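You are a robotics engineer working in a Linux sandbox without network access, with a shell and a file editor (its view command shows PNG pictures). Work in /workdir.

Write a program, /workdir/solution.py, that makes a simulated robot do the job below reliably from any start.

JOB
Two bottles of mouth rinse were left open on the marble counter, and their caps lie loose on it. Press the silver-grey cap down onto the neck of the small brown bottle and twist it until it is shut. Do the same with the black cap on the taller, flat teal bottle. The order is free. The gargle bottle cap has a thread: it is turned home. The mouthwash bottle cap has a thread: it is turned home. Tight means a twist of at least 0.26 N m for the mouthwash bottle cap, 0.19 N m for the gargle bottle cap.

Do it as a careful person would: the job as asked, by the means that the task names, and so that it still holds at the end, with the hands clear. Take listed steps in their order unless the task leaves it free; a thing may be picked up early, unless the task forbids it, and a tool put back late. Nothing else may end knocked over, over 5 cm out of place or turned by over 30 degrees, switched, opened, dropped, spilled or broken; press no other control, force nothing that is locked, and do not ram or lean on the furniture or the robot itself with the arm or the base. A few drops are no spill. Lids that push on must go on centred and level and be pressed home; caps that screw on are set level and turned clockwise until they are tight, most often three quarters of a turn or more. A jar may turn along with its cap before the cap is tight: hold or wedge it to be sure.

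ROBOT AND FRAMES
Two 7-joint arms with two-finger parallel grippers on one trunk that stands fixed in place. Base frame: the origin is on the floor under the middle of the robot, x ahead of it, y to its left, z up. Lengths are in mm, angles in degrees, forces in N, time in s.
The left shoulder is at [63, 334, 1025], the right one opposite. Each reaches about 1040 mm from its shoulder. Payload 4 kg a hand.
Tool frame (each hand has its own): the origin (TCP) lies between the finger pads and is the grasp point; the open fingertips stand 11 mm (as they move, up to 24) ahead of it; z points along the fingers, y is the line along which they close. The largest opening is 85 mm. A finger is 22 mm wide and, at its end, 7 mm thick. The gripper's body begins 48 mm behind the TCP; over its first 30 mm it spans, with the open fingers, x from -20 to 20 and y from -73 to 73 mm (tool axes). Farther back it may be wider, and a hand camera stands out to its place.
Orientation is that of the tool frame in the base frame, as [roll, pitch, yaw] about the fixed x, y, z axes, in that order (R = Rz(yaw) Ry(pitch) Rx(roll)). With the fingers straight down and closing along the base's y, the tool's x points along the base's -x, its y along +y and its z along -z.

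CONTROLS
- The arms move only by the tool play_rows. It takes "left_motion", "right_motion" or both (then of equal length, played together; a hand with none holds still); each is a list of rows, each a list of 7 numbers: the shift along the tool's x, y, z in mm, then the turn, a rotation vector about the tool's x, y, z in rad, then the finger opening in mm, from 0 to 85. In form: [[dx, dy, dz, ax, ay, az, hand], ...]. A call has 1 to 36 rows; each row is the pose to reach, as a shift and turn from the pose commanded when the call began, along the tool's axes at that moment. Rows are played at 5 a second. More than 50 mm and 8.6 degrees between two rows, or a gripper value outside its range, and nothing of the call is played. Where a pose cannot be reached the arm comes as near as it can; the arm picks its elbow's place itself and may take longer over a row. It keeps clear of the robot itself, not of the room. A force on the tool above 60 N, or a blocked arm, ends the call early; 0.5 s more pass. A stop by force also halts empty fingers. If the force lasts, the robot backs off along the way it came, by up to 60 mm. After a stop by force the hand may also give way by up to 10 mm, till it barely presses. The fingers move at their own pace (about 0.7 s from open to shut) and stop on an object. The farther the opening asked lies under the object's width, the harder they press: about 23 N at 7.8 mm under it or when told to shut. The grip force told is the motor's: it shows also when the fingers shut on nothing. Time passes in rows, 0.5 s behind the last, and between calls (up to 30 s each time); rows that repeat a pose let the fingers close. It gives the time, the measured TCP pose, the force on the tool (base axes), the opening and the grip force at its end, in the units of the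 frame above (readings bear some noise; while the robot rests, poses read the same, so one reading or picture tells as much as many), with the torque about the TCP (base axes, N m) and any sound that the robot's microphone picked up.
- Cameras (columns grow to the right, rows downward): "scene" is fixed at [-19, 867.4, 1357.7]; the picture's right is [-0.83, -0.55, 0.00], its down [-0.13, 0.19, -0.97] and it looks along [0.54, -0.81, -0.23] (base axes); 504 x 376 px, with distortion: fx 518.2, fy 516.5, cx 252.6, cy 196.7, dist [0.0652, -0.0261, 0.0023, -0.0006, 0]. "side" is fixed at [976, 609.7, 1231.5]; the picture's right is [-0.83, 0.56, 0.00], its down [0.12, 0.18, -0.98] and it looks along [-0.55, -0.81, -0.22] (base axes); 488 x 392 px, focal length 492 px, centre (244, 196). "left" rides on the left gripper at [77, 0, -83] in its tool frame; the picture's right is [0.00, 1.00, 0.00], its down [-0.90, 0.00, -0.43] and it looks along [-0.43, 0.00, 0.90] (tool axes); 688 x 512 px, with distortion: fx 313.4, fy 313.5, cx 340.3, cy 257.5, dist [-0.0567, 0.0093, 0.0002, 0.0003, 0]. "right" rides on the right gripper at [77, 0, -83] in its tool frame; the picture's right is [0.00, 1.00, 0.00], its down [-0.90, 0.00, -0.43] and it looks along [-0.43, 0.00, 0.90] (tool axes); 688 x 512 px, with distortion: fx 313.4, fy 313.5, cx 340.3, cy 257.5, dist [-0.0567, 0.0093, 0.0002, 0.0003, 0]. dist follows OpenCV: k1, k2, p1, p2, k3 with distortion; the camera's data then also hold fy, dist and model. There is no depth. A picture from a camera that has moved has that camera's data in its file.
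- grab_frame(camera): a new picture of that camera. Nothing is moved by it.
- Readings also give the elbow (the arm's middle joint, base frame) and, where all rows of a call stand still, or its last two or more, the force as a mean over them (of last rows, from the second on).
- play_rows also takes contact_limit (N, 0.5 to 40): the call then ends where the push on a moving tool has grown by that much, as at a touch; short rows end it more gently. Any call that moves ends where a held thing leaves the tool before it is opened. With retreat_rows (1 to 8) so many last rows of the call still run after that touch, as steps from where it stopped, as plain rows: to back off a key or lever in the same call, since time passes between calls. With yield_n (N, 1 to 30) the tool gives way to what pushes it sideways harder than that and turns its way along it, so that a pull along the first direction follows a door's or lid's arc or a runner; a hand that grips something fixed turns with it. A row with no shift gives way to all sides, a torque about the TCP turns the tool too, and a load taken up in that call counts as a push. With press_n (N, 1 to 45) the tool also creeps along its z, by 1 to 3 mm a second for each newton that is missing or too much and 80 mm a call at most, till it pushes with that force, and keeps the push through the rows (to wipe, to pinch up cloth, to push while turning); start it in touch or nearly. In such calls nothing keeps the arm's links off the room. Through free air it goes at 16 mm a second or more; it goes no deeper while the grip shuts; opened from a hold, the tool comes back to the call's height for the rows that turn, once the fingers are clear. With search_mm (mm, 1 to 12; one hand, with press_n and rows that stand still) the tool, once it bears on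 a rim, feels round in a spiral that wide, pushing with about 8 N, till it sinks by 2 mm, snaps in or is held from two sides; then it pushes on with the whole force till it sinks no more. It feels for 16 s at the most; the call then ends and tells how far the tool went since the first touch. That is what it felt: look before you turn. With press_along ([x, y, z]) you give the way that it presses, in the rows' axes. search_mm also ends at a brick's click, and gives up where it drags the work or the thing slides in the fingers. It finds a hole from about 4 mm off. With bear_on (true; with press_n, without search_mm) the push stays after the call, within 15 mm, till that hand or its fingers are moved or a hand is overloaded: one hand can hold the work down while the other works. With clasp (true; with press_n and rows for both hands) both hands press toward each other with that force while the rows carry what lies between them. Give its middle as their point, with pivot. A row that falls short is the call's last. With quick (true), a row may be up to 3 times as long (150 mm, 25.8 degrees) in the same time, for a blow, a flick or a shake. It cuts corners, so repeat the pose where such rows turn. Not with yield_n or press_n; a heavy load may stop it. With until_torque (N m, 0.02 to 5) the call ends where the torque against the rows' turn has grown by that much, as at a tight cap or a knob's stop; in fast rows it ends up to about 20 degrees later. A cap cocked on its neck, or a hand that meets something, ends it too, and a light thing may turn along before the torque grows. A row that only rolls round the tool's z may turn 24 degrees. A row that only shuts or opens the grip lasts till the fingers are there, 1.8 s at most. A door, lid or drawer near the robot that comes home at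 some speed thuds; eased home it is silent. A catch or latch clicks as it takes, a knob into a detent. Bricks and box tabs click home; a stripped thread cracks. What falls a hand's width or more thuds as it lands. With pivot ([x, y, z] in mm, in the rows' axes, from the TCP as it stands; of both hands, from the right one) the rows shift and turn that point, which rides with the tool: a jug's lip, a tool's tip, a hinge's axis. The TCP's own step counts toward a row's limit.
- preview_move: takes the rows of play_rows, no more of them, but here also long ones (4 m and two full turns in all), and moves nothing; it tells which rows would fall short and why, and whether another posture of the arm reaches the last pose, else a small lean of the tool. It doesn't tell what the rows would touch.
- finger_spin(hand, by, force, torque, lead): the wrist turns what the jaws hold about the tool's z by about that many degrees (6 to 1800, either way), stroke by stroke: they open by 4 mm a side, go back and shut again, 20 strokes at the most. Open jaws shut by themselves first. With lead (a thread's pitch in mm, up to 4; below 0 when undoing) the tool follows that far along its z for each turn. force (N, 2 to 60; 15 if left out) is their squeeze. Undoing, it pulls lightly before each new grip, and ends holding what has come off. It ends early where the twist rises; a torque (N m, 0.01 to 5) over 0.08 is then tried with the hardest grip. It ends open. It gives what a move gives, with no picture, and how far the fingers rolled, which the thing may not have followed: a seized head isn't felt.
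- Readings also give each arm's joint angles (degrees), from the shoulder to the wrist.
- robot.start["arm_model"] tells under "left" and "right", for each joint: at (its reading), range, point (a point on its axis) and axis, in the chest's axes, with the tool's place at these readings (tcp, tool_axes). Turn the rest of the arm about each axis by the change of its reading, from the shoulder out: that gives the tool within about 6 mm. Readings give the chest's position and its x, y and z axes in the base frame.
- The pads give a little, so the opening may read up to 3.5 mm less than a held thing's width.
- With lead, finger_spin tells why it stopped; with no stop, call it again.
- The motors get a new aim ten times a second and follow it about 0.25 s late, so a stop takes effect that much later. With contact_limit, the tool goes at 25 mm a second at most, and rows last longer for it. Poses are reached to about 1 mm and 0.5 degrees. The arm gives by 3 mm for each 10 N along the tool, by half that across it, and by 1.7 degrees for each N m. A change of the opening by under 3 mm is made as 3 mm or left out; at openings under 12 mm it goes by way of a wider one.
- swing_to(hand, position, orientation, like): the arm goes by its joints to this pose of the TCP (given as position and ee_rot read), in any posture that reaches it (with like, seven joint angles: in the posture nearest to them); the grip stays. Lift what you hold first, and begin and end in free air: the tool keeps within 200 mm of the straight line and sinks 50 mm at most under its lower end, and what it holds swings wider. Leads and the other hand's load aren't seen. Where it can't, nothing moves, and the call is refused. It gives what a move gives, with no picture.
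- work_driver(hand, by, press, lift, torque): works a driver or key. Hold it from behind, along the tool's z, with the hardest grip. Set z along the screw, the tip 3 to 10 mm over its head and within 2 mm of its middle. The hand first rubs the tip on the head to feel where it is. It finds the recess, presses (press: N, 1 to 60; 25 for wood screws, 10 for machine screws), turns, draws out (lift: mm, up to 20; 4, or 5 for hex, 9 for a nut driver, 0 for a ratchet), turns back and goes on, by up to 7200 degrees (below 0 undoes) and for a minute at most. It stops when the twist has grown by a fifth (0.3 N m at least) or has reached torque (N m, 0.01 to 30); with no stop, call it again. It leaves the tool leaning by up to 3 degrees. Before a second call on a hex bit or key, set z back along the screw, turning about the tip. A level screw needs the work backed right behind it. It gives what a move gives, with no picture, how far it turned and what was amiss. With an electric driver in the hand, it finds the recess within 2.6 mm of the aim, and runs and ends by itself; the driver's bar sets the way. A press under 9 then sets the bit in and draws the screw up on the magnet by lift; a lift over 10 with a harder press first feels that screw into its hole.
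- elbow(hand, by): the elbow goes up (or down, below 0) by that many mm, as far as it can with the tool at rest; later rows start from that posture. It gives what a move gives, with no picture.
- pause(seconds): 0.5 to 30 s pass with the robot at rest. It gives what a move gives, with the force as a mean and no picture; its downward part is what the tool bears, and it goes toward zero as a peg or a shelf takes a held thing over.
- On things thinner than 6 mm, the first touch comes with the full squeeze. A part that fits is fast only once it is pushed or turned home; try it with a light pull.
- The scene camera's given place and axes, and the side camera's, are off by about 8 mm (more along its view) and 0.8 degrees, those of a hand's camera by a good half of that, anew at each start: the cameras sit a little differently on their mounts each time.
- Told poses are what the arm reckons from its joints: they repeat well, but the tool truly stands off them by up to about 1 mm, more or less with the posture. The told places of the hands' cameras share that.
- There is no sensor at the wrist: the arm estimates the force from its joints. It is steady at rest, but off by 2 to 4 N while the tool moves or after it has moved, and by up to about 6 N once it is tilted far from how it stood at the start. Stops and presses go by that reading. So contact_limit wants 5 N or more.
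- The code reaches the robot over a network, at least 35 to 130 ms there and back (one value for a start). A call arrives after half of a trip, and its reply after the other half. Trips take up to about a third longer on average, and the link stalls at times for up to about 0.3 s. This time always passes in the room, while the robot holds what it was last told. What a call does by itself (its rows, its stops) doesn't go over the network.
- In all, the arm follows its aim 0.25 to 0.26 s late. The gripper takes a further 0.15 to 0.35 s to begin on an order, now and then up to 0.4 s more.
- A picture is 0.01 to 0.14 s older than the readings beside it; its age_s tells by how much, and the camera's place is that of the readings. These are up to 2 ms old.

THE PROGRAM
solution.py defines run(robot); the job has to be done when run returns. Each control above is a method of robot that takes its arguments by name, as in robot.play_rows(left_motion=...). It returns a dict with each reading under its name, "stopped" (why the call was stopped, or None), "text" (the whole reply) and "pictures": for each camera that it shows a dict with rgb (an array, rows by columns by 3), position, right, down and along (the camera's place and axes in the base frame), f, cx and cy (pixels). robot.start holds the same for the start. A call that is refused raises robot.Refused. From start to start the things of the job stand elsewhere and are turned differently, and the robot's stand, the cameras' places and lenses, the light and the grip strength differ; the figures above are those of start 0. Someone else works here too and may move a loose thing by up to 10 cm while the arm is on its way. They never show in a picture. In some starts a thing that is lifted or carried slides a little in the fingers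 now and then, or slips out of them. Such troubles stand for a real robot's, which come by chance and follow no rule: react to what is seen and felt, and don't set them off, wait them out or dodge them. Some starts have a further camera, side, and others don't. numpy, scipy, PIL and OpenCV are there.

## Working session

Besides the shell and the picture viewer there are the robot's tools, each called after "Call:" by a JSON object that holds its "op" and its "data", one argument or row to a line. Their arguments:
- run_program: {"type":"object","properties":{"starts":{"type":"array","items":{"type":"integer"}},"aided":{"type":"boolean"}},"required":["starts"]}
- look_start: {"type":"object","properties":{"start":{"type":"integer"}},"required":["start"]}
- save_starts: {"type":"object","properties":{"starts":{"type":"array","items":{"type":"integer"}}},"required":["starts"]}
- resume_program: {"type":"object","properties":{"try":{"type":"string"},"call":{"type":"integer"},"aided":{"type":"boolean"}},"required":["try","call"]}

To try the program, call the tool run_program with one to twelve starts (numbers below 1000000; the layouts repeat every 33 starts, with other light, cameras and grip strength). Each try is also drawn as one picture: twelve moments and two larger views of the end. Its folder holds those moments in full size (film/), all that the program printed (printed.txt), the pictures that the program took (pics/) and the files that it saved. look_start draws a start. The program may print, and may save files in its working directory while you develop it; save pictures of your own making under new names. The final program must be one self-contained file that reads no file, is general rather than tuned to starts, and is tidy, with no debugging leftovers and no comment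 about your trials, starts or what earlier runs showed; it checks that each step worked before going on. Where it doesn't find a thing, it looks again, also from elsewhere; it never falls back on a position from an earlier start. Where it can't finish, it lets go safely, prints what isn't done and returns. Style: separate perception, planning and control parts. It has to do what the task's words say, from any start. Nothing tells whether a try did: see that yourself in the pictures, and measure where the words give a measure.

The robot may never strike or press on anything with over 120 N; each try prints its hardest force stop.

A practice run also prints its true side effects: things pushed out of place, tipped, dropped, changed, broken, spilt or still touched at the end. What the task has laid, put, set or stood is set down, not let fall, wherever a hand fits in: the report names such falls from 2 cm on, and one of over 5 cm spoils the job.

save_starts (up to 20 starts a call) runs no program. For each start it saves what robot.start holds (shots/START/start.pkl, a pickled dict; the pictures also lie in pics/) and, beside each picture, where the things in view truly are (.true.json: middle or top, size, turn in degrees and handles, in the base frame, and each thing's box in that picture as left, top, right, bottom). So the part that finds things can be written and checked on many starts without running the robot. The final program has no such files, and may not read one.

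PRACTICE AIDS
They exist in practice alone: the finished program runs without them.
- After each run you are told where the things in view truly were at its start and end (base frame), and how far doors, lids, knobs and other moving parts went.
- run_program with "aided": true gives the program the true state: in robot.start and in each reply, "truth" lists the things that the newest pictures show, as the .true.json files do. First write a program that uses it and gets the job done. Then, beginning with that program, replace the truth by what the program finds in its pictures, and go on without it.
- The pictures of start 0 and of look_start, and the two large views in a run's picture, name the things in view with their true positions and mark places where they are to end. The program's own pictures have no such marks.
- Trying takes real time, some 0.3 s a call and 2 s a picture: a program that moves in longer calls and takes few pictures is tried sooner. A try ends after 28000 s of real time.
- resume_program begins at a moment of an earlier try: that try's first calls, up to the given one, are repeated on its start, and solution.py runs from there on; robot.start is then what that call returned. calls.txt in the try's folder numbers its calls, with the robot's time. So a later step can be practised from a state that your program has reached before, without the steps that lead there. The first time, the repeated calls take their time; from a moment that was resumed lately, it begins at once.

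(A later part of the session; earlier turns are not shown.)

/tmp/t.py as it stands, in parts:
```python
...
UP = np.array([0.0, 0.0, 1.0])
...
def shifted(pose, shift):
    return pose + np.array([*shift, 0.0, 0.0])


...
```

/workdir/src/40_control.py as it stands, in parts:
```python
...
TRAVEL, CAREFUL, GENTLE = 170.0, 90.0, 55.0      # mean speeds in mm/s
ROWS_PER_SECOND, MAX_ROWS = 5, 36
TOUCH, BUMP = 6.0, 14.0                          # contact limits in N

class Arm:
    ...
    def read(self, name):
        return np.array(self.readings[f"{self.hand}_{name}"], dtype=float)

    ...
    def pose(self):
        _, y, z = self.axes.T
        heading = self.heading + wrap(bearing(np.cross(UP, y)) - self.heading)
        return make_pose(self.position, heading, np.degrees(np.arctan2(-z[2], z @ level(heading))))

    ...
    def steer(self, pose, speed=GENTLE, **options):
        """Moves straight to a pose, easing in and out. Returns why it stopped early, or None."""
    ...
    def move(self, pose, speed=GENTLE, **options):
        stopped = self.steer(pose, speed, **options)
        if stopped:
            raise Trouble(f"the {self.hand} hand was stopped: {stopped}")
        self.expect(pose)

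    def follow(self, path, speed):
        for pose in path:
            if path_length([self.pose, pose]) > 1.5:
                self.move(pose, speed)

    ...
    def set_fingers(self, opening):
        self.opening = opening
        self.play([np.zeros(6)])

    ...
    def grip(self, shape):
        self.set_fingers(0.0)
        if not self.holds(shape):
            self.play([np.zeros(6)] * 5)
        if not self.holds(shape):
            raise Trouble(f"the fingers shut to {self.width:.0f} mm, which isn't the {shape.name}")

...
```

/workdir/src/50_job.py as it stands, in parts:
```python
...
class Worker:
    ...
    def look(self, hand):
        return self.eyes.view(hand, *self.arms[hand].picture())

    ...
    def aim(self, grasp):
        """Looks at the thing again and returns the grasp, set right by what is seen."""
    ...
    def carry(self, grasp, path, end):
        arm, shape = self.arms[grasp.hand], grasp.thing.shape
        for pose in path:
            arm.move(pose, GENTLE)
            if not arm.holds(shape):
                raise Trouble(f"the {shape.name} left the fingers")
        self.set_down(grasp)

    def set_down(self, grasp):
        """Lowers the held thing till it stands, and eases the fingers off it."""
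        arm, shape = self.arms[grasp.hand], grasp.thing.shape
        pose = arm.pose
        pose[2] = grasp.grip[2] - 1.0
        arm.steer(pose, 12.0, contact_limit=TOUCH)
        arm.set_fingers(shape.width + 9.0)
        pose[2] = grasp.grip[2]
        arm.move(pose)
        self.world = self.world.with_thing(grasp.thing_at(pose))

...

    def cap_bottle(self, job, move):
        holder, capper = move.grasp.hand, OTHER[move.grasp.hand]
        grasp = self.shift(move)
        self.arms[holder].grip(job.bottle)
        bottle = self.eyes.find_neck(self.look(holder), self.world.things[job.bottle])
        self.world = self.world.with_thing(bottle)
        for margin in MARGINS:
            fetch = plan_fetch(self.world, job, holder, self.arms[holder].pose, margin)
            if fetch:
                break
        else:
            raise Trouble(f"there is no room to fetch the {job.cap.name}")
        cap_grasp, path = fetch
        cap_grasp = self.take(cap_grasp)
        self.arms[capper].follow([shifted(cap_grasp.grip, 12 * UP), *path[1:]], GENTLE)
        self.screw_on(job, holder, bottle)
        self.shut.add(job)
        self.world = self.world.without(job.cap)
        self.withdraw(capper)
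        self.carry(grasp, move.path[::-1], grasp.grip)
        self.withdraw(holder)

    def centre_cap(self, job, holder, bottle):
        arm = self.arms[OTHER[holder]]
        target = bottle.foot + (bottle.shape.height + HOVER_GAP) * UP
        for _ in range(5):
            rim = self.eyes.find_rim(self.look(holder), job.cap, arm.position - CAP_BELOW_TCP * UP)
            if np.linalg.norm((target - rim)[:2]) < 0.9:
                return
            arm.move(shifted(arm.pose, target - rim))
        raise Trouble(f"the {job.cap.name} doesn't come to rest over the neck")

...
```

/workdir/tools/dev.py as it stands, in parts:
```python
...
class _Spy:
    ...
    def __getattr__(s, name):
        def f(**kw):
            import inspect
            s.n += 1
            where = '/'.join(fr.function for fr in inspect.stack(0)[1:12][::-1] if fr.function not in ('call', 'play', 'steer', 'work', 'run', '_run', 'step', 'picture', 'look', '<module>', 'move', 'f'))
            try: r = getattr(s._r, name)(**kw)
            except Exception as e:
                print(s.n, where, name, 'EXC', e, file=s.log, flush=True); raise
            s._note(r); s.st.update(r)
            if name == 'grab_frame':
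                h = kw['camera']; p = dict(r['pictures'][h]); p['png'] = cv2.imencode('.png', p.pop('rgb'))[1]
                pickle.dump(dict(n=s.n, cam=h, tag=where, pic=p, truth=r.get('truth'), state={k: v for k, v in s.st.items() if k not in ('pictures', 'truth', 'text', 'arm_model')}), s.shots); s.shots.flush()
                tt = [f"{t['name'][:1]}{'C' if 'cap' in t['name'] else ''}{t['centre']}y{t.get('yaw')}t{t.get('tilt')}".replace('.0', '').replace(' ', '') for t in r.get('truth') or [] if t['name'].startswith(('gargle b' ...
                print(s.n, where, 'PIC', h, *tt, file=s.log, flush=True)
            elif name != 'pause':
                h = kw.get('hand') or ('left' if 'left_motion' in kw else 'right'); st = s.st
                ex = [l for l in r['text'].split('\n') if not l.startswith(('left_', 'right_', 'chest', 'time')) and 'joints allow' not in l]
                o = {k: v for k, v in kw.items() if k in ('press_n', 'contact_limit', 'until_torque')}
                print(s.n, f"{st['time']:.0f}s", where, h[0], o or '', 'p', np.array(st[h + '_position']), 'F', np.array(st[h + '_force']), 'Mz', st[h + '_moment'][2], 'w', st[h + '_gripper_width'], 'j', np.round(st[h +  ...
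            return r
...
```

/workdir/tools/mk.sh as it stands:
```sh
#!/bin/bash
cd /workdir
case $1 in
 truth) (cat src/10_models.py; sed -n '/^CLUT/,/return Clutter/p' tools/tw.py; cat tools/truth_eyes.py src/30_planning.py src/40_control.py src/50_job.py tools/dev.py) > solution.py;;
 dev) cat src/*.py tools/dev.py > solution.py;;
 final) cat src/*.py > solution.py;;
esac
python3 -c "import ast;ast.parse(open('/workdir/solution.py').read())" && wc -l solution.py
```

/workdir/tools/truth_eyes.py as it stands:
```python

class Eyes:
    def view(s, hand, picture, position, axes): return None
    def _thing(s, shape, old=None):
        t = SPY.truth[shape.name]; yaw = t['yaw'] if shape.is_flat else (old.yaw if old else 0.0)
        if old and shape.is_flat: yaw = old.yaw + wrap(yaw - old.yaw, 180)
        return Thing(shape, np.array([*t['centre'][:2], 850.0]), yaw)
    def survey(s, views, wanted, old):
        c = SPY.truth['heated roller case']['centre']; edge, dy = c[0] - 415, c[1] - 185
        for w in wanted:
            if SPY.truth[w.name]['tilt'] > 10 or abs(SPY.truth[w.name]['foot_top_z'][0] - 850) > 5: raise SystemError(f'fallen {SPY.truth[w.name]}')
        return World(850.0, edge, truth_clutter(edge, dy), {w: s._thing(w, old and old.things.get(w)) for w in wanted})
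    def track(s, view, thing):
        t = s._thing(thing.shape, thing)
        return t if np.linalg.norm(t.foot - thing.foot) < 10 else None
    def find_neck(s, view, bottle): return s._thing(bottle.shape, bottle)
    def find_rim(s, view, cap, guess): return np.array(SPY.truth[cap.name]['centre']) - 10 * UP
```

```bash
cd /workdir && grep -v survey runs/011_start1/log.txt | sed 's/cap_bottle/cb/' | cut -c1-260
```

```text
1 8s _run_module_as_main/_run_code/swing l  p [ 499.6  320.3 1179.8] F [ 0.2 -0.8  1.5] Mz 0.02 w 85.1 j [ -9 -10  -9 104  -2  46   1] 
2 16s _run_module_as_main/_run_code/swing r  p [ 500.1 -320.1 1180.4] F [-0.9 -2.  -2.6] Mz 0.3 w 85.1 j [ -3 -10  -4 104   0  46  -1] 
23 52s _run_code/cb/shift/take/swing r  p [ 619.9 -269.9 1170.1] F [-1.  -3.8 -1.5] Mz 0.68 w 85.1 j [ -5   6  -1 128  32 -38 -23] 
24 52s cb/shift/take/set_fingers r  p [ 619.9 -269.9 1170.4] F [-0.9 -3.8 -1.5] Mz 0.68 w 85.1 j [ -5   6  -1 128  32 -38 -23] 
25 56s cb/shift/take/follow r  p [ 652.3   94.6 1139.9] F [ 0.8 -5.4 -1.1] Mz 0.85 w 85.1 j [ 57  41  -2  77 -87 -66  63] 
27 cb/shift/take/aim PIC right g[741,80,904]y149t0 m[729,-41,945]y-2t0 gC[660,170,860]y180t0 mC[650,-170,860]y180t0
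28 60s cb/shift/take/follow r  p [652.9  94.  931.8] F [ 0.8 -3.5  0.3] Mz 0.7 w 85.1 j [ 59  60   1  83 -78 -68  36] 
30 cb/shift/take/aim PIC right g[741,80,904]y149t0 m[729,-41,945]y-2t0 gC[660,170,860]y180t0 mC[650,-170,860]y180t0
31 64s cb/shift/take r {'contact_limit': 14.0} p [693.4  87.1 918.4] F [-0.3 -3.2 -1.1] Mz 0.69 w 85.1 j [ 56  63   2  79 -76 -64  38] 
33 cb/shift/take/aim PIC right g[741,80,904]y149t0 m[729,-41,945]y-2t0 gC[660,170,860]y180t0 mC[650,-170,860]y180t0
34 68s cb/shift/take r {'contact_limit': 14.0} p [736.   80.3 907.1] F [-1.5 -4.9 -3.2] Mz 0.68 w 85.1 j [ 52  65   3  73 -75 -60  39] 
36 cb/shift/take/aim PIC right g[741,80,904]y149t0 m[729,-41,945]y-2t0 gC[660,170,860]y180t0 mC[650,-170,860]y180t0
37 71s cb/shift/take/grip/set_fingers r  p [735.3  80.7 907.5] F [-2.7 -3.5 -2.3] Mz 0.54 w 53.2 j [ 52  66   3  73 -74 -60  39] 
38 72s cb/shift/carry r  p [734.4  81.3 913.5] F [ 0.2 -4.1 -3.8] Mz 0.58 w 53.2 j [ 52  65   3  74 -74 -60  39] 
39 75s cb/shift/carry r  p [635.3  81.1 916.9] F [ 3.4 -3.   0.8] Mz 0.33 w 52.4 j [ 60  60   1  86 -78 -70  33] 
40 76s cb/shift/carry/set_down r {'contact_limit': 6.0} p [635.5  81.2 916.8] F [ 1.8 -2.8 -0.4] Mz 0.3 w 52.4 j [ 60  60   2  86 -78 -70  33] ["stopped in row 4 (right hand): the force on the tool changed by as much as was asked; the commanded pose now lies o
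41 78s cb/shift/carry/set_down/set_fingers r  p [635.5  81.2 916.8] F [ 0.6 -4.3 -1.6] Mz 0.61 w 62.7 j [ 60  60   1  86 -79 -69  33] 
42 79s cb/shift/carry/set_down r  p [634.9  80.6 907.1] F [-0.2 -4.9 -0.2] Mz 0.84 w 62.7 j [ 60  62   2  86 -78 -70  32] 
43 81s _run_code/cb/grip/set_fingers r  p [634.5  81.  907. ] F [-0.7 -4.4 -1.8] Mz 0.72 w 52.4 j [ 60  62   2  86 -79 -70  32] 
45 _run_module_as_main/_run_code/cb PIC right g[650,78,904]y153t0 m[729,-41,945]y-2t0 gC[660,170,860]y180t0 mC[650,-170,860]y180t0
46 83s _run_module_as_main/_run_code/cb/take/swing l  p [ 499.9  319.9 1180.1] F [ 1.  -1.2  2.4] Mz -0.03 w 85.1 j [-10 -10  -9 104  -2  46   0] 
47 84s _run_code/cb/take/set_fingers l  p [ 499.9  319.9 1180.1] F [ 1.  -1.1  2.4] Mz -0.04 w 62.4 j [-10 -10  -9 104  -2  46   0] 
48 87s cb/take/follow l  p [ 659.3  168.6 1069.7] F [-0.7  0.6  0.1] Mz 0.17 w 62.4 j [ 11  49 -17  27  13 104 -63] 
50 _run_code/cb/take/aim PIC left g[650,78,904]y153t0 m[729,-41,945]y-2t0 gC[660,170,860]y180t0 mC[650,-170,860]y180t0
51 91s cb/take/follow l  p [660.2 170.3 920. ] F [ 0.2 -0.3 -0.8] Mz 0.1 w 62.4 j [  8  50 -16  54  12  77 -66] 
53 _run_code/cb/take/aim PIC left g[650,78,904]y153t0 m[729,-41,945]y-2t0 gC[660,170,860]y180t0 mC[650,-170,860]y180t0
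54 94s cb/take l {'contact_limit': 14.0} p [659.9 170.2 898.2] F [ 1.2 -0.2  0.5] Mz 0.12 w 62.4 j [  8  51 -15  57  12  74 -66] 
56 _run_code/cb/take/aim PIC left g[650,78,904]y153t0 m[729,-41,945]y-2t0 gC[660,170,860]y180t0 mC[650,-170,860]y180t0
57 97s cb/take l {'contact_limit': 14.0} p [659.8 169.5 875.4] F [0.9 0.1 0.3] Mz 0.16 w 62.4 j [  8  52 -17  59  14  71 -68] 
59 _run_code/cb/take/aim PIC left g[650,78,904]y153t0 m[729,-41,945]y-2t0 gC[660,170,860]y180t0 mC[650,-170,860]y180t0
60 99s cb/take/grip/set_fingers l  p [660.  169.4 875.8] F [0.9 0.1 0.5] Mz 0.15 w 33.6 j [  8  52 -17  59  14  71 -68] 
61 100s cb/follow l  p [659.6 169.9 888.3] F [ 0.4  0.4 -0.3] Mz -0.13 w 33.6 j [  8  51 -17  58  14  73 -67] 
62 103s cb/follow l  p [ 663.   147.2 1007. ] F [ 0.4 -0.6  0.7] Mz -0.17 w 33.6 j [ 12  50 -16  39  12  93 -66] 
63 107s cb/follow l  p [ 650.3   78.1 1007.2] F [ 0.4 -0.4  0.2] Mz 0.01 w 33.6 j [ 17  54 -23  32  18  97 -19] 
65 _run_code/cb/screw_on/centre_cap PIC right g[650,78,904]y153t0 m[729,-41,945]y-2t0 gC[651,78,992]y125t0 mC[650,-170,860]y180t0
66 109s cb/screw_on/centre_cap l  p [ 648.8   78.4 1006.3] F [ 0.2 -0.7 -0.1] Mz 0.06 w 33.6 j [ 17  53 -23  33  18  97 -20] 
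68 _run_code/cb/screw_on/centre_cap PIC right g[650,78,904]y153t0 m[729,-41,945]y-2t0 gC[649,78,990]y125t0 mC[650,-170,860]y180t0
69 112s cb/screw_on/centre_cap l  p [ 650.5   78.1 1006.8] F [ 0.2 -0.7 -0.7] Mz 0.06 w 33.6 j [ 17  54 -23  32  18  97 -19] 
71 _run_code/cb/screw_on/centre_cap PIC right g[650,78,904]y153t0 m[729,-41,945]y-2t0 gC[650,78,992]y125t0 mC[650,-170,860]y180t0
72 116s _run_module_as_main/_run_code/cb/screw_on l {'press_n': 8.0} p [649.9  78.  987.1] F [-0.1 -0.3  8. ] Mz 0.01 w 33.6 j [ 16  53 -23  37  18  92 -20] 
74 _run_module_as_main/_run_code/cb/screw_on PIC right g[650,78,904]y153t0 m[729,-41,945]y-2t0 gC[650,78,971]y125t0 mC[650,-170,860]y180t0
75 120s _run_module_as_main/_run_code/cb/screw_on l {'press_n': 8.0} p [650.1  78.2 986. ] F [-1.3  0.5  6.8] Mz 0.02 w 33.6 j [ 13  55 -38  37  30  94  76] 
77 _run_module_as_main/_run_code/cb/screw_on PIC right g[650,78,904]y153t0 m[729,-41,945]y-2t0 gC[650,78,970]y25t0 mC[650,-170,860]y180t0
78 125s _run_module_as_main/_run_code/cb/screw_on l {'contact_limit': 12.0} p [650.5  78.1 989.9] F [ 0.9  0.9 -7.5] Mz 0.02 w 33.6 j [ 13  55 -37  36  30  94  76] 
80 _run_module_as_main/_run_code/cb/screw_on PIC right g[651,78,908]y153t0 m[729,-41,945]y-2t0 gC[651,78,974]y25t0 mC[650,-170,860]y180t0
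81 128s _run_module_as_main/_run_code/cb/screw_on l {'press_n': 4} p [650.5  78.  986.1] F [-0.9  1.6  4.4] Mz 0.05 w 33.6 j [ 13  55 -37  37  29  94  76] 
82 155s _run_module_as_main/_run_code/cb/screw_on l  p [650.1  77.9 984.5] F [-0.6 -0.5 -0.1] Mz 0.08 w 50.4 j [ 17  53 -20  37  16  92  21] ['fingers rolled: 172.0', 'strokes: 3', 'stopped: the twist at the wrist rose to the torque asked for']
84 _run_module_as_main/_run_code/cb/screw_on PIC right g[650,78,904]y153t0 m[729,-41,945]y-2t0 gC[650,78,968]y-145t0 mC[650,-170,860]y180t0
85 157s _run_code/cb/screw_on/set_fingers l  p [650.1  77.9 984.5] F [-0.6 -0.6 -0.1] Mz 0.08 w 62.4 j [ 17  53 -20  37  16  92  21] 
86 159s cb/screw_on l  p [ 649.9   77.  1007.8] F [-0.5 -0.2  1.1] Mz -0.17 w 62.4 j [ 18  53 -20  32  16  96  22] 
87 159s _run_code/cb/withdraw/set_fingers l  p [ 650.1   77.2 1007.5] F [-0.5 -0.1  1.2] Mz -0.17 w 62.4 j [ 18  53 -20  32  16  96  22] 
88 163s cb/withdraw/follow l  p [ 499.8  320.8 1179.2] F [-0.2 -0.5  1.9] Mz 0.02 w 62.4 j [-15 -10 -13 104  -5  46   3] 
89 164s _run_module_as_main/_run_code/cb/withdraw/swing l  p [ 500.2  320.2 1180.3] F [-0.4 -0.3  2.7] Mz 0.19 w 62.4 j [-12 -10 -11 103  -2  46   1] 
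90 165s _run_code/cb/withdraw/set_fingers l  p [ 500.2  320.3 1180. ] F [-0.4 -0.5  2.8] Mz 0.19 w 85.1 j [-12 -10 -11 103  -2  46   1] 
91 166s cb/carry r  p [634.4  80.9 915.5] F [ 0.8 -4.8 -4.7] Mz 0.54 w 52.4 j [ 60  60   1  86 -79 -69  33] 
92 169s cb/carry r  p [735.8  81.  913.9] F [-0.8 -5.  -4.3] Mz 0.77 w 52.4 j [ 52  65   4  73 -75 -60  40] 
93 170s cb/carry/set_down r {'contact_limit': 6.0} p [735.5  80.9 907.4] F [ 0.  -4.8 -2.1] Mz 0.88 w 52.4 j [ 53  66   4  73 -75 -61  39] 
94 172s cb/carry/set_down/set_fingers r  p [735.6  80.9 907.6] F [ 0.4 -4.2 -3.2] Mz 0.69 w 62.7 j [ 53  66   4  73 -75 -61  39] 
95 173s cb/carry/set_down r  p [735.4  80.9 906.6] F [-0.1 -4.  -3.3] Mz 0.66 w 62.7 j [ 52  66   4  73 -75 -60  39] 
96 174s _run_code/cb/withdraw/set_fingers r  p [735.4  80.9 906.6] F [-0.1 -4.  -3.3] Mz 0.65 w 85.1 j [ 52  66   4  73 -75 -60  39] 
97 176s cb/withdraw/follow r  p [652.2  93.9 931.2] F [ 0.8 -5.7 -1.6] Mz 0.91 w 85.1 j [ 59  60   2  83 -78 -67  36] 
98 178s cb/withdraw/follow r  p [ 653.4   92.4 1140.3] F [ 0.9 -3.3 -3.2] Mz 0.31 w 85.1 j [ 58  41  -1  77 -88 -65  63] 
99 182s cb/withdraw/follow r  p [ 619.8 -269.9 1171.4] F [ 0.3 -1.7 -2.9] Mz 0.32 w 85.1 j [-37   8 -36 128  27 -35 -15] 
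100 187s _run_module_as_main/_run_code/cb/withdraw/swing r  p [ 500.  -320.2 1179.9] F [-1.1 -3.2 -1.9] Mz 0.39 w 85.1 j [ -6 -10  -7 104  -1  46   0] 
101 188s _run_code/cb/withdraw/set_fingers r  p [ 500.1 -320.3 1179.8] F [-1.2 -3.2 -1.9] Mz 0.39 w 85.1 j [ -6 -10  -7 104  -1  46   0] 
122 222s _run_code/cb/shift/take/swing l  p [ 620.6  270.  1169.6] F [ 1.2 -0.5  4.3] Mz -0.05 w 85.1 j [ -6   6  -1 129  32 -38 -22] 
123 223s cb/shift/take/set_fingers l  p [ 620.6  269.9 1169.6] F [ 1.2 -0.6  4.3] Mz -0.03 w 85.1 j [ -6   6  -1 128  32 -38 -22] 
124 226s cb/shift/take/follow l  p [ 636.   -38.6 1139.9] F [1.7 0.  3.7] Mz -0.27 w 85.1 j [ 76  32  35 101 -76 -37  42] 
126 cb/shift/take/aim PIC left g[752,79,904]y154t0 m[729,-41,945]y-2t0 gC[752,79,968]y-144t0 mC[650,-170,860]y180t0
127 230s cb/shift/take/follow l  p [ 637.8  -37.  1009.4] F [0.4 0.1 4. ] Mz -0.04 w 85.1 j [ 72  46  30 107 -62 -45  15] 
129 cb/shift/take/aim PIC left g[752,79,904]y154t0 m[729,-41,945]y-2t0 gC[752,79,968]y-144t0 mC[650,-170,860]y180t0
130 233s cb/shift/take l {'contact_limit': 14.0} p [677.9 -38.6 996.9] F [ 0.7 -0.6  4.4] Mz -0.06 w 85.1 j [ 68  49  30 102 -59 -43  14] 
132 cb/shift/take/aim PIC left g[752,79,904]y154t0 m[729,-41,945]y-2t0 gC[752,79,968]y-144t0 mC[650,-170,860]y180t0
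133 237s cb/shift/take l {'contact_limit': 14.0} p [720.7 -40.2 983.8] F [-0.8 -0.4  3.6] Mz -0.03 w 85.1 j [ 63  53  30  95 -58 -40  14] 
135 cb/shift/take/aim PIC left g[752,79,904]y154t0 m[729,-41,945]y-2t0 gC[752,79,968]y-144t0 mC[650,-170,860]y180t0
136 240s cb/shift/take/grip/set_fingers l  p [720.  -40.9 984.2] F [ 0.6 -1.1  4.1] Mz -0.02 w 41.7 j [ 64  53  30  95 -58 -40  15] 
137 241s cb/shift/carry l  p [720.6 -39.9 990.9] F [ 1.4 -0.5  0.3] Mz -0.06 w 41.7 j [ 63  52  30  95 -58 -39  15] 
138 244s cb/shift/carry l  p [605.7 -80.7 993.5] F [0.9 0.4 0.3] Mz 0.0 w 41.7 j [ 78  50  29 102 -75 -48  23] 
139 246s cb/shift/carry/set_down l {'contact_limit': 6.0} p [606.3 -80.9 984.4] F [1.6 0.4 2.8] Mz 0.02 w 41.7 j [ 78  51  30 102 -75 -48  22] 
140 247s cb/shift/carry/set_down/set_fingers l  p [606.5 -81.3 983.7] F [0.9 0.4 4.5] Mz -0.1 w 51.2 j [ 78  51  30 102 -75 -48  22] 
141 248s cb/shift/carry/set_down l  p [605.7 -80.1 984.5] F [ 1.1 -0.1  4.1] Mz -0.05 w 51.2 j [ 78  51  30 102 -75 -48  22] 
142 250s _run_code/cb/grip/set_fingers l  p [605.6 -80.3 984.7] F [1.5 0.1 3.9] Mz 0.06 w 41.7 j [ 78  51  30 102 -75 -48  22] 
144 _run_module_as_main/_run_code/cb PIC left g[752,79,904]y154t0 m[617,-81,945]y0t0 mC[650,-170,860]y180t0 gC[752,79,968]y-144t0
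145 252s _run_module_as_main/_run_code/cb/take/swing r  p [ 500.  -319.8 1179.6] F [ 0.8 -3.7 -1.1] Mz 0.38 w 85.1 j [ -9 -10  -9 104  -2  46   1] 
146 253s _run_code/cb/take/set_fingers r  p [ 500.  -319.8 1179.6] F [ 0.7 -3.6 -1.1] Mz 0.37 w 62.4 j [ -9 -10  -9 104  -2  46   1] 
147 256s cb/take/follow r  p [ 649.9 -170.1 1071.1] F [-0.6 -1.5 -2.3] Mz 0.18 w 62.4 j [ 11  47 -16  32  12 102 -54] 
149 _run_code/cb/take/aim PIC right g[752,79,904]y154t0 m[616,-81,945]y0t0 mC[650,-170,860]y180t0 gC[752,79,968]y-144t0
150 260s cb/take/follow r  p [ 650.2 -169.8  920.6] F [ 0.2 -0.3  1.3] Mz 0.28 w 62.4 j [  8  48 -16  57  12  76 -56] 
152 _run_code/cb/take/aim PIC right g[752,79,904]y154t0 m[616,-81,945]y0t0 mC[650,-170,860]y180t0 gC[752,79,968]y-144t0
153 263s cb/take r {'contact_limit': 14.0} p [ 650.  -169.8  898.1] F [-1.7  0.3 -0.9] Mz 0.24 w 62.4 j [  8  49 -15  60  12  72 -56] 
155 _run_code/cb/take/aim PIC right g[752,79,904]y154t0 m[616,-81,945]y0t0 mC[650,-170,860]y180t0 gC[752,79,968]y-144t0
156 266s cb/take r {'contact_limit': 14.0} p [ 650.1 -170.   876. ] F [0.2 0.  0. ] Mz 0.17 w 62.4 j [  8  50 -15  62  12  70 -57] 
158 _run_code/cb/take/aim PIC right g[752,79,904]y154t0 m[616,-81,945]y0t0 mC[650,-170,860]y180t0 gC[752,79,968]y-144t0
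159 268s cb/take/grip/set_fingers r  p [ 650.1 -169.9  876.2] F [ 0.1 -0.1  0. ] Mz 0.17 w 33.9 j [  8  50 -15  62  12  70 -57] 
160 269s cb/follow r  p [ 649.7 -170.3  888.1] F [ 0.3 -1.5 -3.4] Mz -0.18 w 33.9 j [  8  50 -15  61  12  71 -57] 
161 274s cb/follow r  p [ 629.7 -150.4 1089.2] F [-0.9 -1.2 -2.4] Mz -0.02 w 33.9 j [ 13  45 -15  33  11 103 -56] 
162 277s cb/follow r  p [ 617.1  -80.9 1090. ] F [-1.5 -1.8 -1.3] Mz 0.1 w 33.9 j [ 20  48 -19  26  15 107 -28] 
164 _run_code/cb/screw_on/centre_cap PIC left g[752,79,904]y154t0 m[616,-81,945]y0t0 mC[617,-81,1074]y-146t1 gC[752,79,968]y-144t0
165 281s _run_module_as_main/_run_code/cb/screw_on r {'press_n': 8.0} p [ 615.9  -80.8 1069.1] F [ 0.3 -0.6  8.1] Mz 0.22 w 33.9 j [ 19  47 -20  33  15 101 -29] 
167 _run_module_as_main/_run_code/cb/screw_on PIC left g[752,79,904]y154t0 m[616,-81,945]y0t0 mC[616,-81,1053]y-146t0 gC[752,79,968]y-144t0
168 286s _run_module_as_main/_run_code/cb/screw_on r {'press_n': 8.0} p [ 616.6  -80.6 1068.4] F [ 1.1 -0.4  6.3] Mz 0.06 w 33.6 j [  23   46   -1   34    1  101 -124] 
170 _run_module_as_main/_run_code/cb/screw_on PIC left g[752,79,904]y154t0 m[616,-81,945]y0t0 mC[616,-81,1052]y114t0 gC[752,79,968]y-144t0
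171 290s _run_module_as_main/_run_code/cb/screw_on r {'contact_limit': 12.0} p [ 617.2  -80.5 1070.5] F [ 0.  -0.1 -8.9] Mz 0.0 w 33.9 j [  24   47   -1   31    1  102 -124] 
173 _run_module_as_main/_run_code/cb/screw_on PIC left g[752,79,904]y154t0 m[617,-81,948]y0t0 mC[617,-81,1055]y113t0 gC[752,79,968]y-144t0
174 293s _run_module_as_main/_run_code/cb/screw_on r {'press_n': 4} p [ 616.9  -80.5 1068.1] F [1.8 0.1 5.1] Mz 0.06 w 33.6 j [  24   46   -1   33    0  101 -124] 
175 320s _run_module_as_main/_run_code/cb/screw_on r  p [ 616.8  -80.9 1066.7] F [-0.8  1.3  0.7] Mz 0.24 w 50.1 j [ 22  47  -6  32   4 102 -59] ['fingers rolled: 156.0', 'strokes: 3', 'stopped: the twist at the wrist rose to the torque asked for']
177 _run_module_as_main/_run_code/cb/screw_on PIC left g[752,79,904]y154t0 m[616,-81,945]y-2t0 mC[616,-81,1050]y-57t0 gC[752,79,968]y-144t0
178 322s _run_code/cb/screw_on/set_fingers r  p [ 616.8  -80.9 1066.8] F [-0.8  1.3  0.7] Mz 0.25 w 61.9 j [ 22  47  -6  32   4 102 -59] 
179 324s cb/screw_on r  p [ 617.2  -80.7 1089.5] F [ 0.9 -1.2 -0.6] Mz 0.09 w 61.9 j [ 22  48  -6  25   4 108 -59] 
180 324s _run_code/cb/withdraw/set_fingers r  p [ 617.1  -80.8 1089.8] F [ 0.9 -1.2 -0.7] Mz 0.09 w 61.9 j [ 22  48  -6  25   4 108 -59] 
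181 327s cb/withdraw/follow r  p [ 561.9 -106.  1140.5] F [ 1.3 -0.2 -0.8] Mz 0.07 w 61.9 j [ 21  37  -7  37   3 106 -59] 
182 330s cb/withdraw/follow r  p [ 501.  -320.5 1180. ] F [-1.1 -1.5 -1.7] Mz 0.27 w 61.9 j [  7 -10   4 104   3  46  -4] 
183 331s _run_module_as_main/_run_code/cb/withdraw/swing r  p [ 499.7 -320.  1179.7] F [ 0.6 -3.1 -2.4] Mz 0.43 w 61.9 j [ -7 -10  -7 104  -2  46   1] 
184 332s _run_code/cb/withdraw/set_fingers r  p [ 499.7 -320.  1179.8] F [ 0.6 -3.1 -2.5] Mz 0.44 w 85.1 j [ -7 -10  -7 104  -2  46   1] 
185 334s cb/carry l  p [606.1 -79.5 992.4] F [ 1.1 -0.6 -0.6] Mz 0.03 w 41.7 j [ 78  50  30 102 -75 -47  23] 
186 337s cb/carry l  p [719.5 -39.9 992.3] F [ 0.2 -0.1 -0.6] Mz 0.18 w 41.7 j [ 64  52  31  95 -58 -38  15] 
187 338s cb/carry/set_down l {'contact_limit': 6.0} p [719.9 -40.2 984.8] F [ 1.3 -0.3  0.4] Mz 0.17 w 41.7 j [ 64  53  30  95 -58 -39  14] 
188 339s cb/carry/set_down/set_fingers l  p [719.9 -40.2 983.8] F [ 1.1 -0.2  3.3] Mz 0.17 w 51.2 j [ 64  53  30  95 -58 -39  14] 
189 340s cb/carry/set_down l  p [719.9 -40.1 983.7] F [ 1.1 -0.2  3.3] Mz 0.17 w 51.2 j [ 64  53  30  95 -58 -39  14] 
190 342s _run_code/cb/withdraw/set_fingers l  p [719.8 -40.2 984.8] F [ 1.3 -0.3  3.2] Mz 0.05 w 85.1 j [ 64  53  30  95 -58 -39  14] 
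191 344s cb/withdraw/follow l  p [ 635.6  -37.7 1010. ] F [ 0.4 -1.   3.1] Mz -0.06 w 85.1 j [ 73  46  30 107 -62 -45  16] 
192 346s cb/withdraw/follow l  p [ 636.   -38.1 1139.6] F [ 1.  -0.5  3.2] Mz 0.06 w 85.1 j [ 76  32  35 101 -76 -38  42] 
193 349s cb/withdraw/follow l  p [ 619.7  270.5 1170.9] F [ 0.6 -1.5  3.2] Mz 0.12 w 85.1 j [ -4   6   0 129  31 -38 -22] 
194 354s _run_module_as_main/_run_code/cb/withdraw/swing l  p [ 499.5  320.  1180.2] F [ 1.3 -0.1  1.7] Mz 0.08 w 85.1 j [ -8 -10  -8 104  -1  46   0] 
195 354s _run_code/cb/withdraw/set_fingers l  p [ 499.7  320.  1180. ] F [ 1.3 -0.1  1.6] Mz 0.08 w 85.1 j [ -8 -10  -8 104  -1  46   0] 
```

View /workdir/runs/011_start1/film.png

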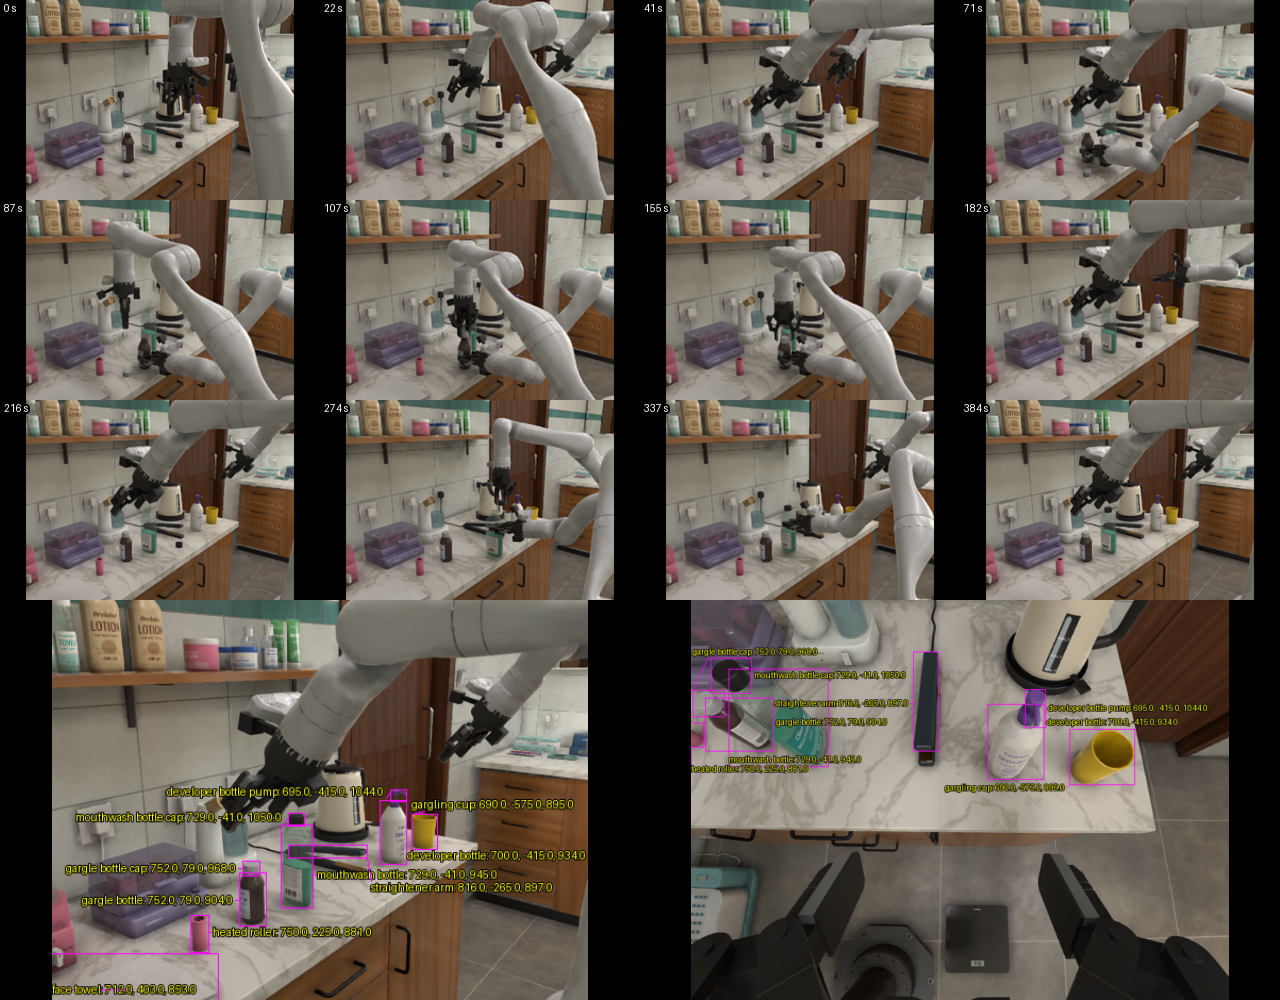

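```bash
cd /workdir && python3 - <<'E'
p='tools/dev.py'; s=open(p).read()
s=s.replace("""if fr.function not in ('call', 'play', 'steer', 'work', 'run', '_run', 'step', 'picture', 'look', '<module>', 'move', 'f'))""","""if fr.function not in ('call', 'play', 'steer', 'work', 'run', 'step', 'picture', 'look', '<module>', 'move', 'f', 'cap_bottle', 'main') and fr.function[0] != '_')""")
open(p,'w').write(s)
p='src/50_job.py'; s=open(p).read()
s=s.replace('''            arm.move(pose, GENTLE)
            if not''','''            arm.move(pose, GENTLE)
            self.look(grasp.hand)
            if not''')
s=s.replace('''        pose[2] = grasp.grip[2] - 1.0
        arm.steer(pose, 12.0, contact_limit=TOUCH)
        arm.set_fingers(shape.width + 9.0)
''','''        pose[2] = grasp.grip[2] - 0.5
        arm.steer(pose, 12.0, contact_limit=TOUCH)
        self.look(grasp.hand)
        arm.set_fingers(shape.width + 9.0)
''')
s=s.replace('''        self.arms[capper].follow([shifted(cap_grasp.grip, 12 * UP), *path[1:]], GENTLE)
''','''        for pose in [shifted(cap_grasp.grip, 12 * UP), *path[1:]]:
            self.arms[capper].move(pose, GENTLE)
            self.look(capper)
''')
s=s.replace("np.linalg.norm((target - rim)[:2]) < 0.9","np.linalg.norm((target - rim)[:2]) < 1.2")
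s=s.replace('''        self.arms[holder].grip(job.bottle)
''','''        standing = replace(grasp, thing=self.world.things[job.bottle], path=[self.arms[holder].pose])
        self.arms[holder].follow([self.aim(standing).grip], GENTLE)
        self.arms[holder].grip(job.bottle)
''')
open(p,'w').write(s)
p='src/40_control.py'; s=open(p).read()
s=s.replace("TOUCH, BUMP = 6.0, 14.0 ","TOUCH, BUMP = 10.0, 14.0")
open(p,'w').write(s)
p='tools/truth_eyes.py'; s=open(p).read()
s=s.replace("< 10 else","< 18 else")
open(p,'w').write(s)
E
tools/mk.sh truth
```

```text
1019 solution.py
```

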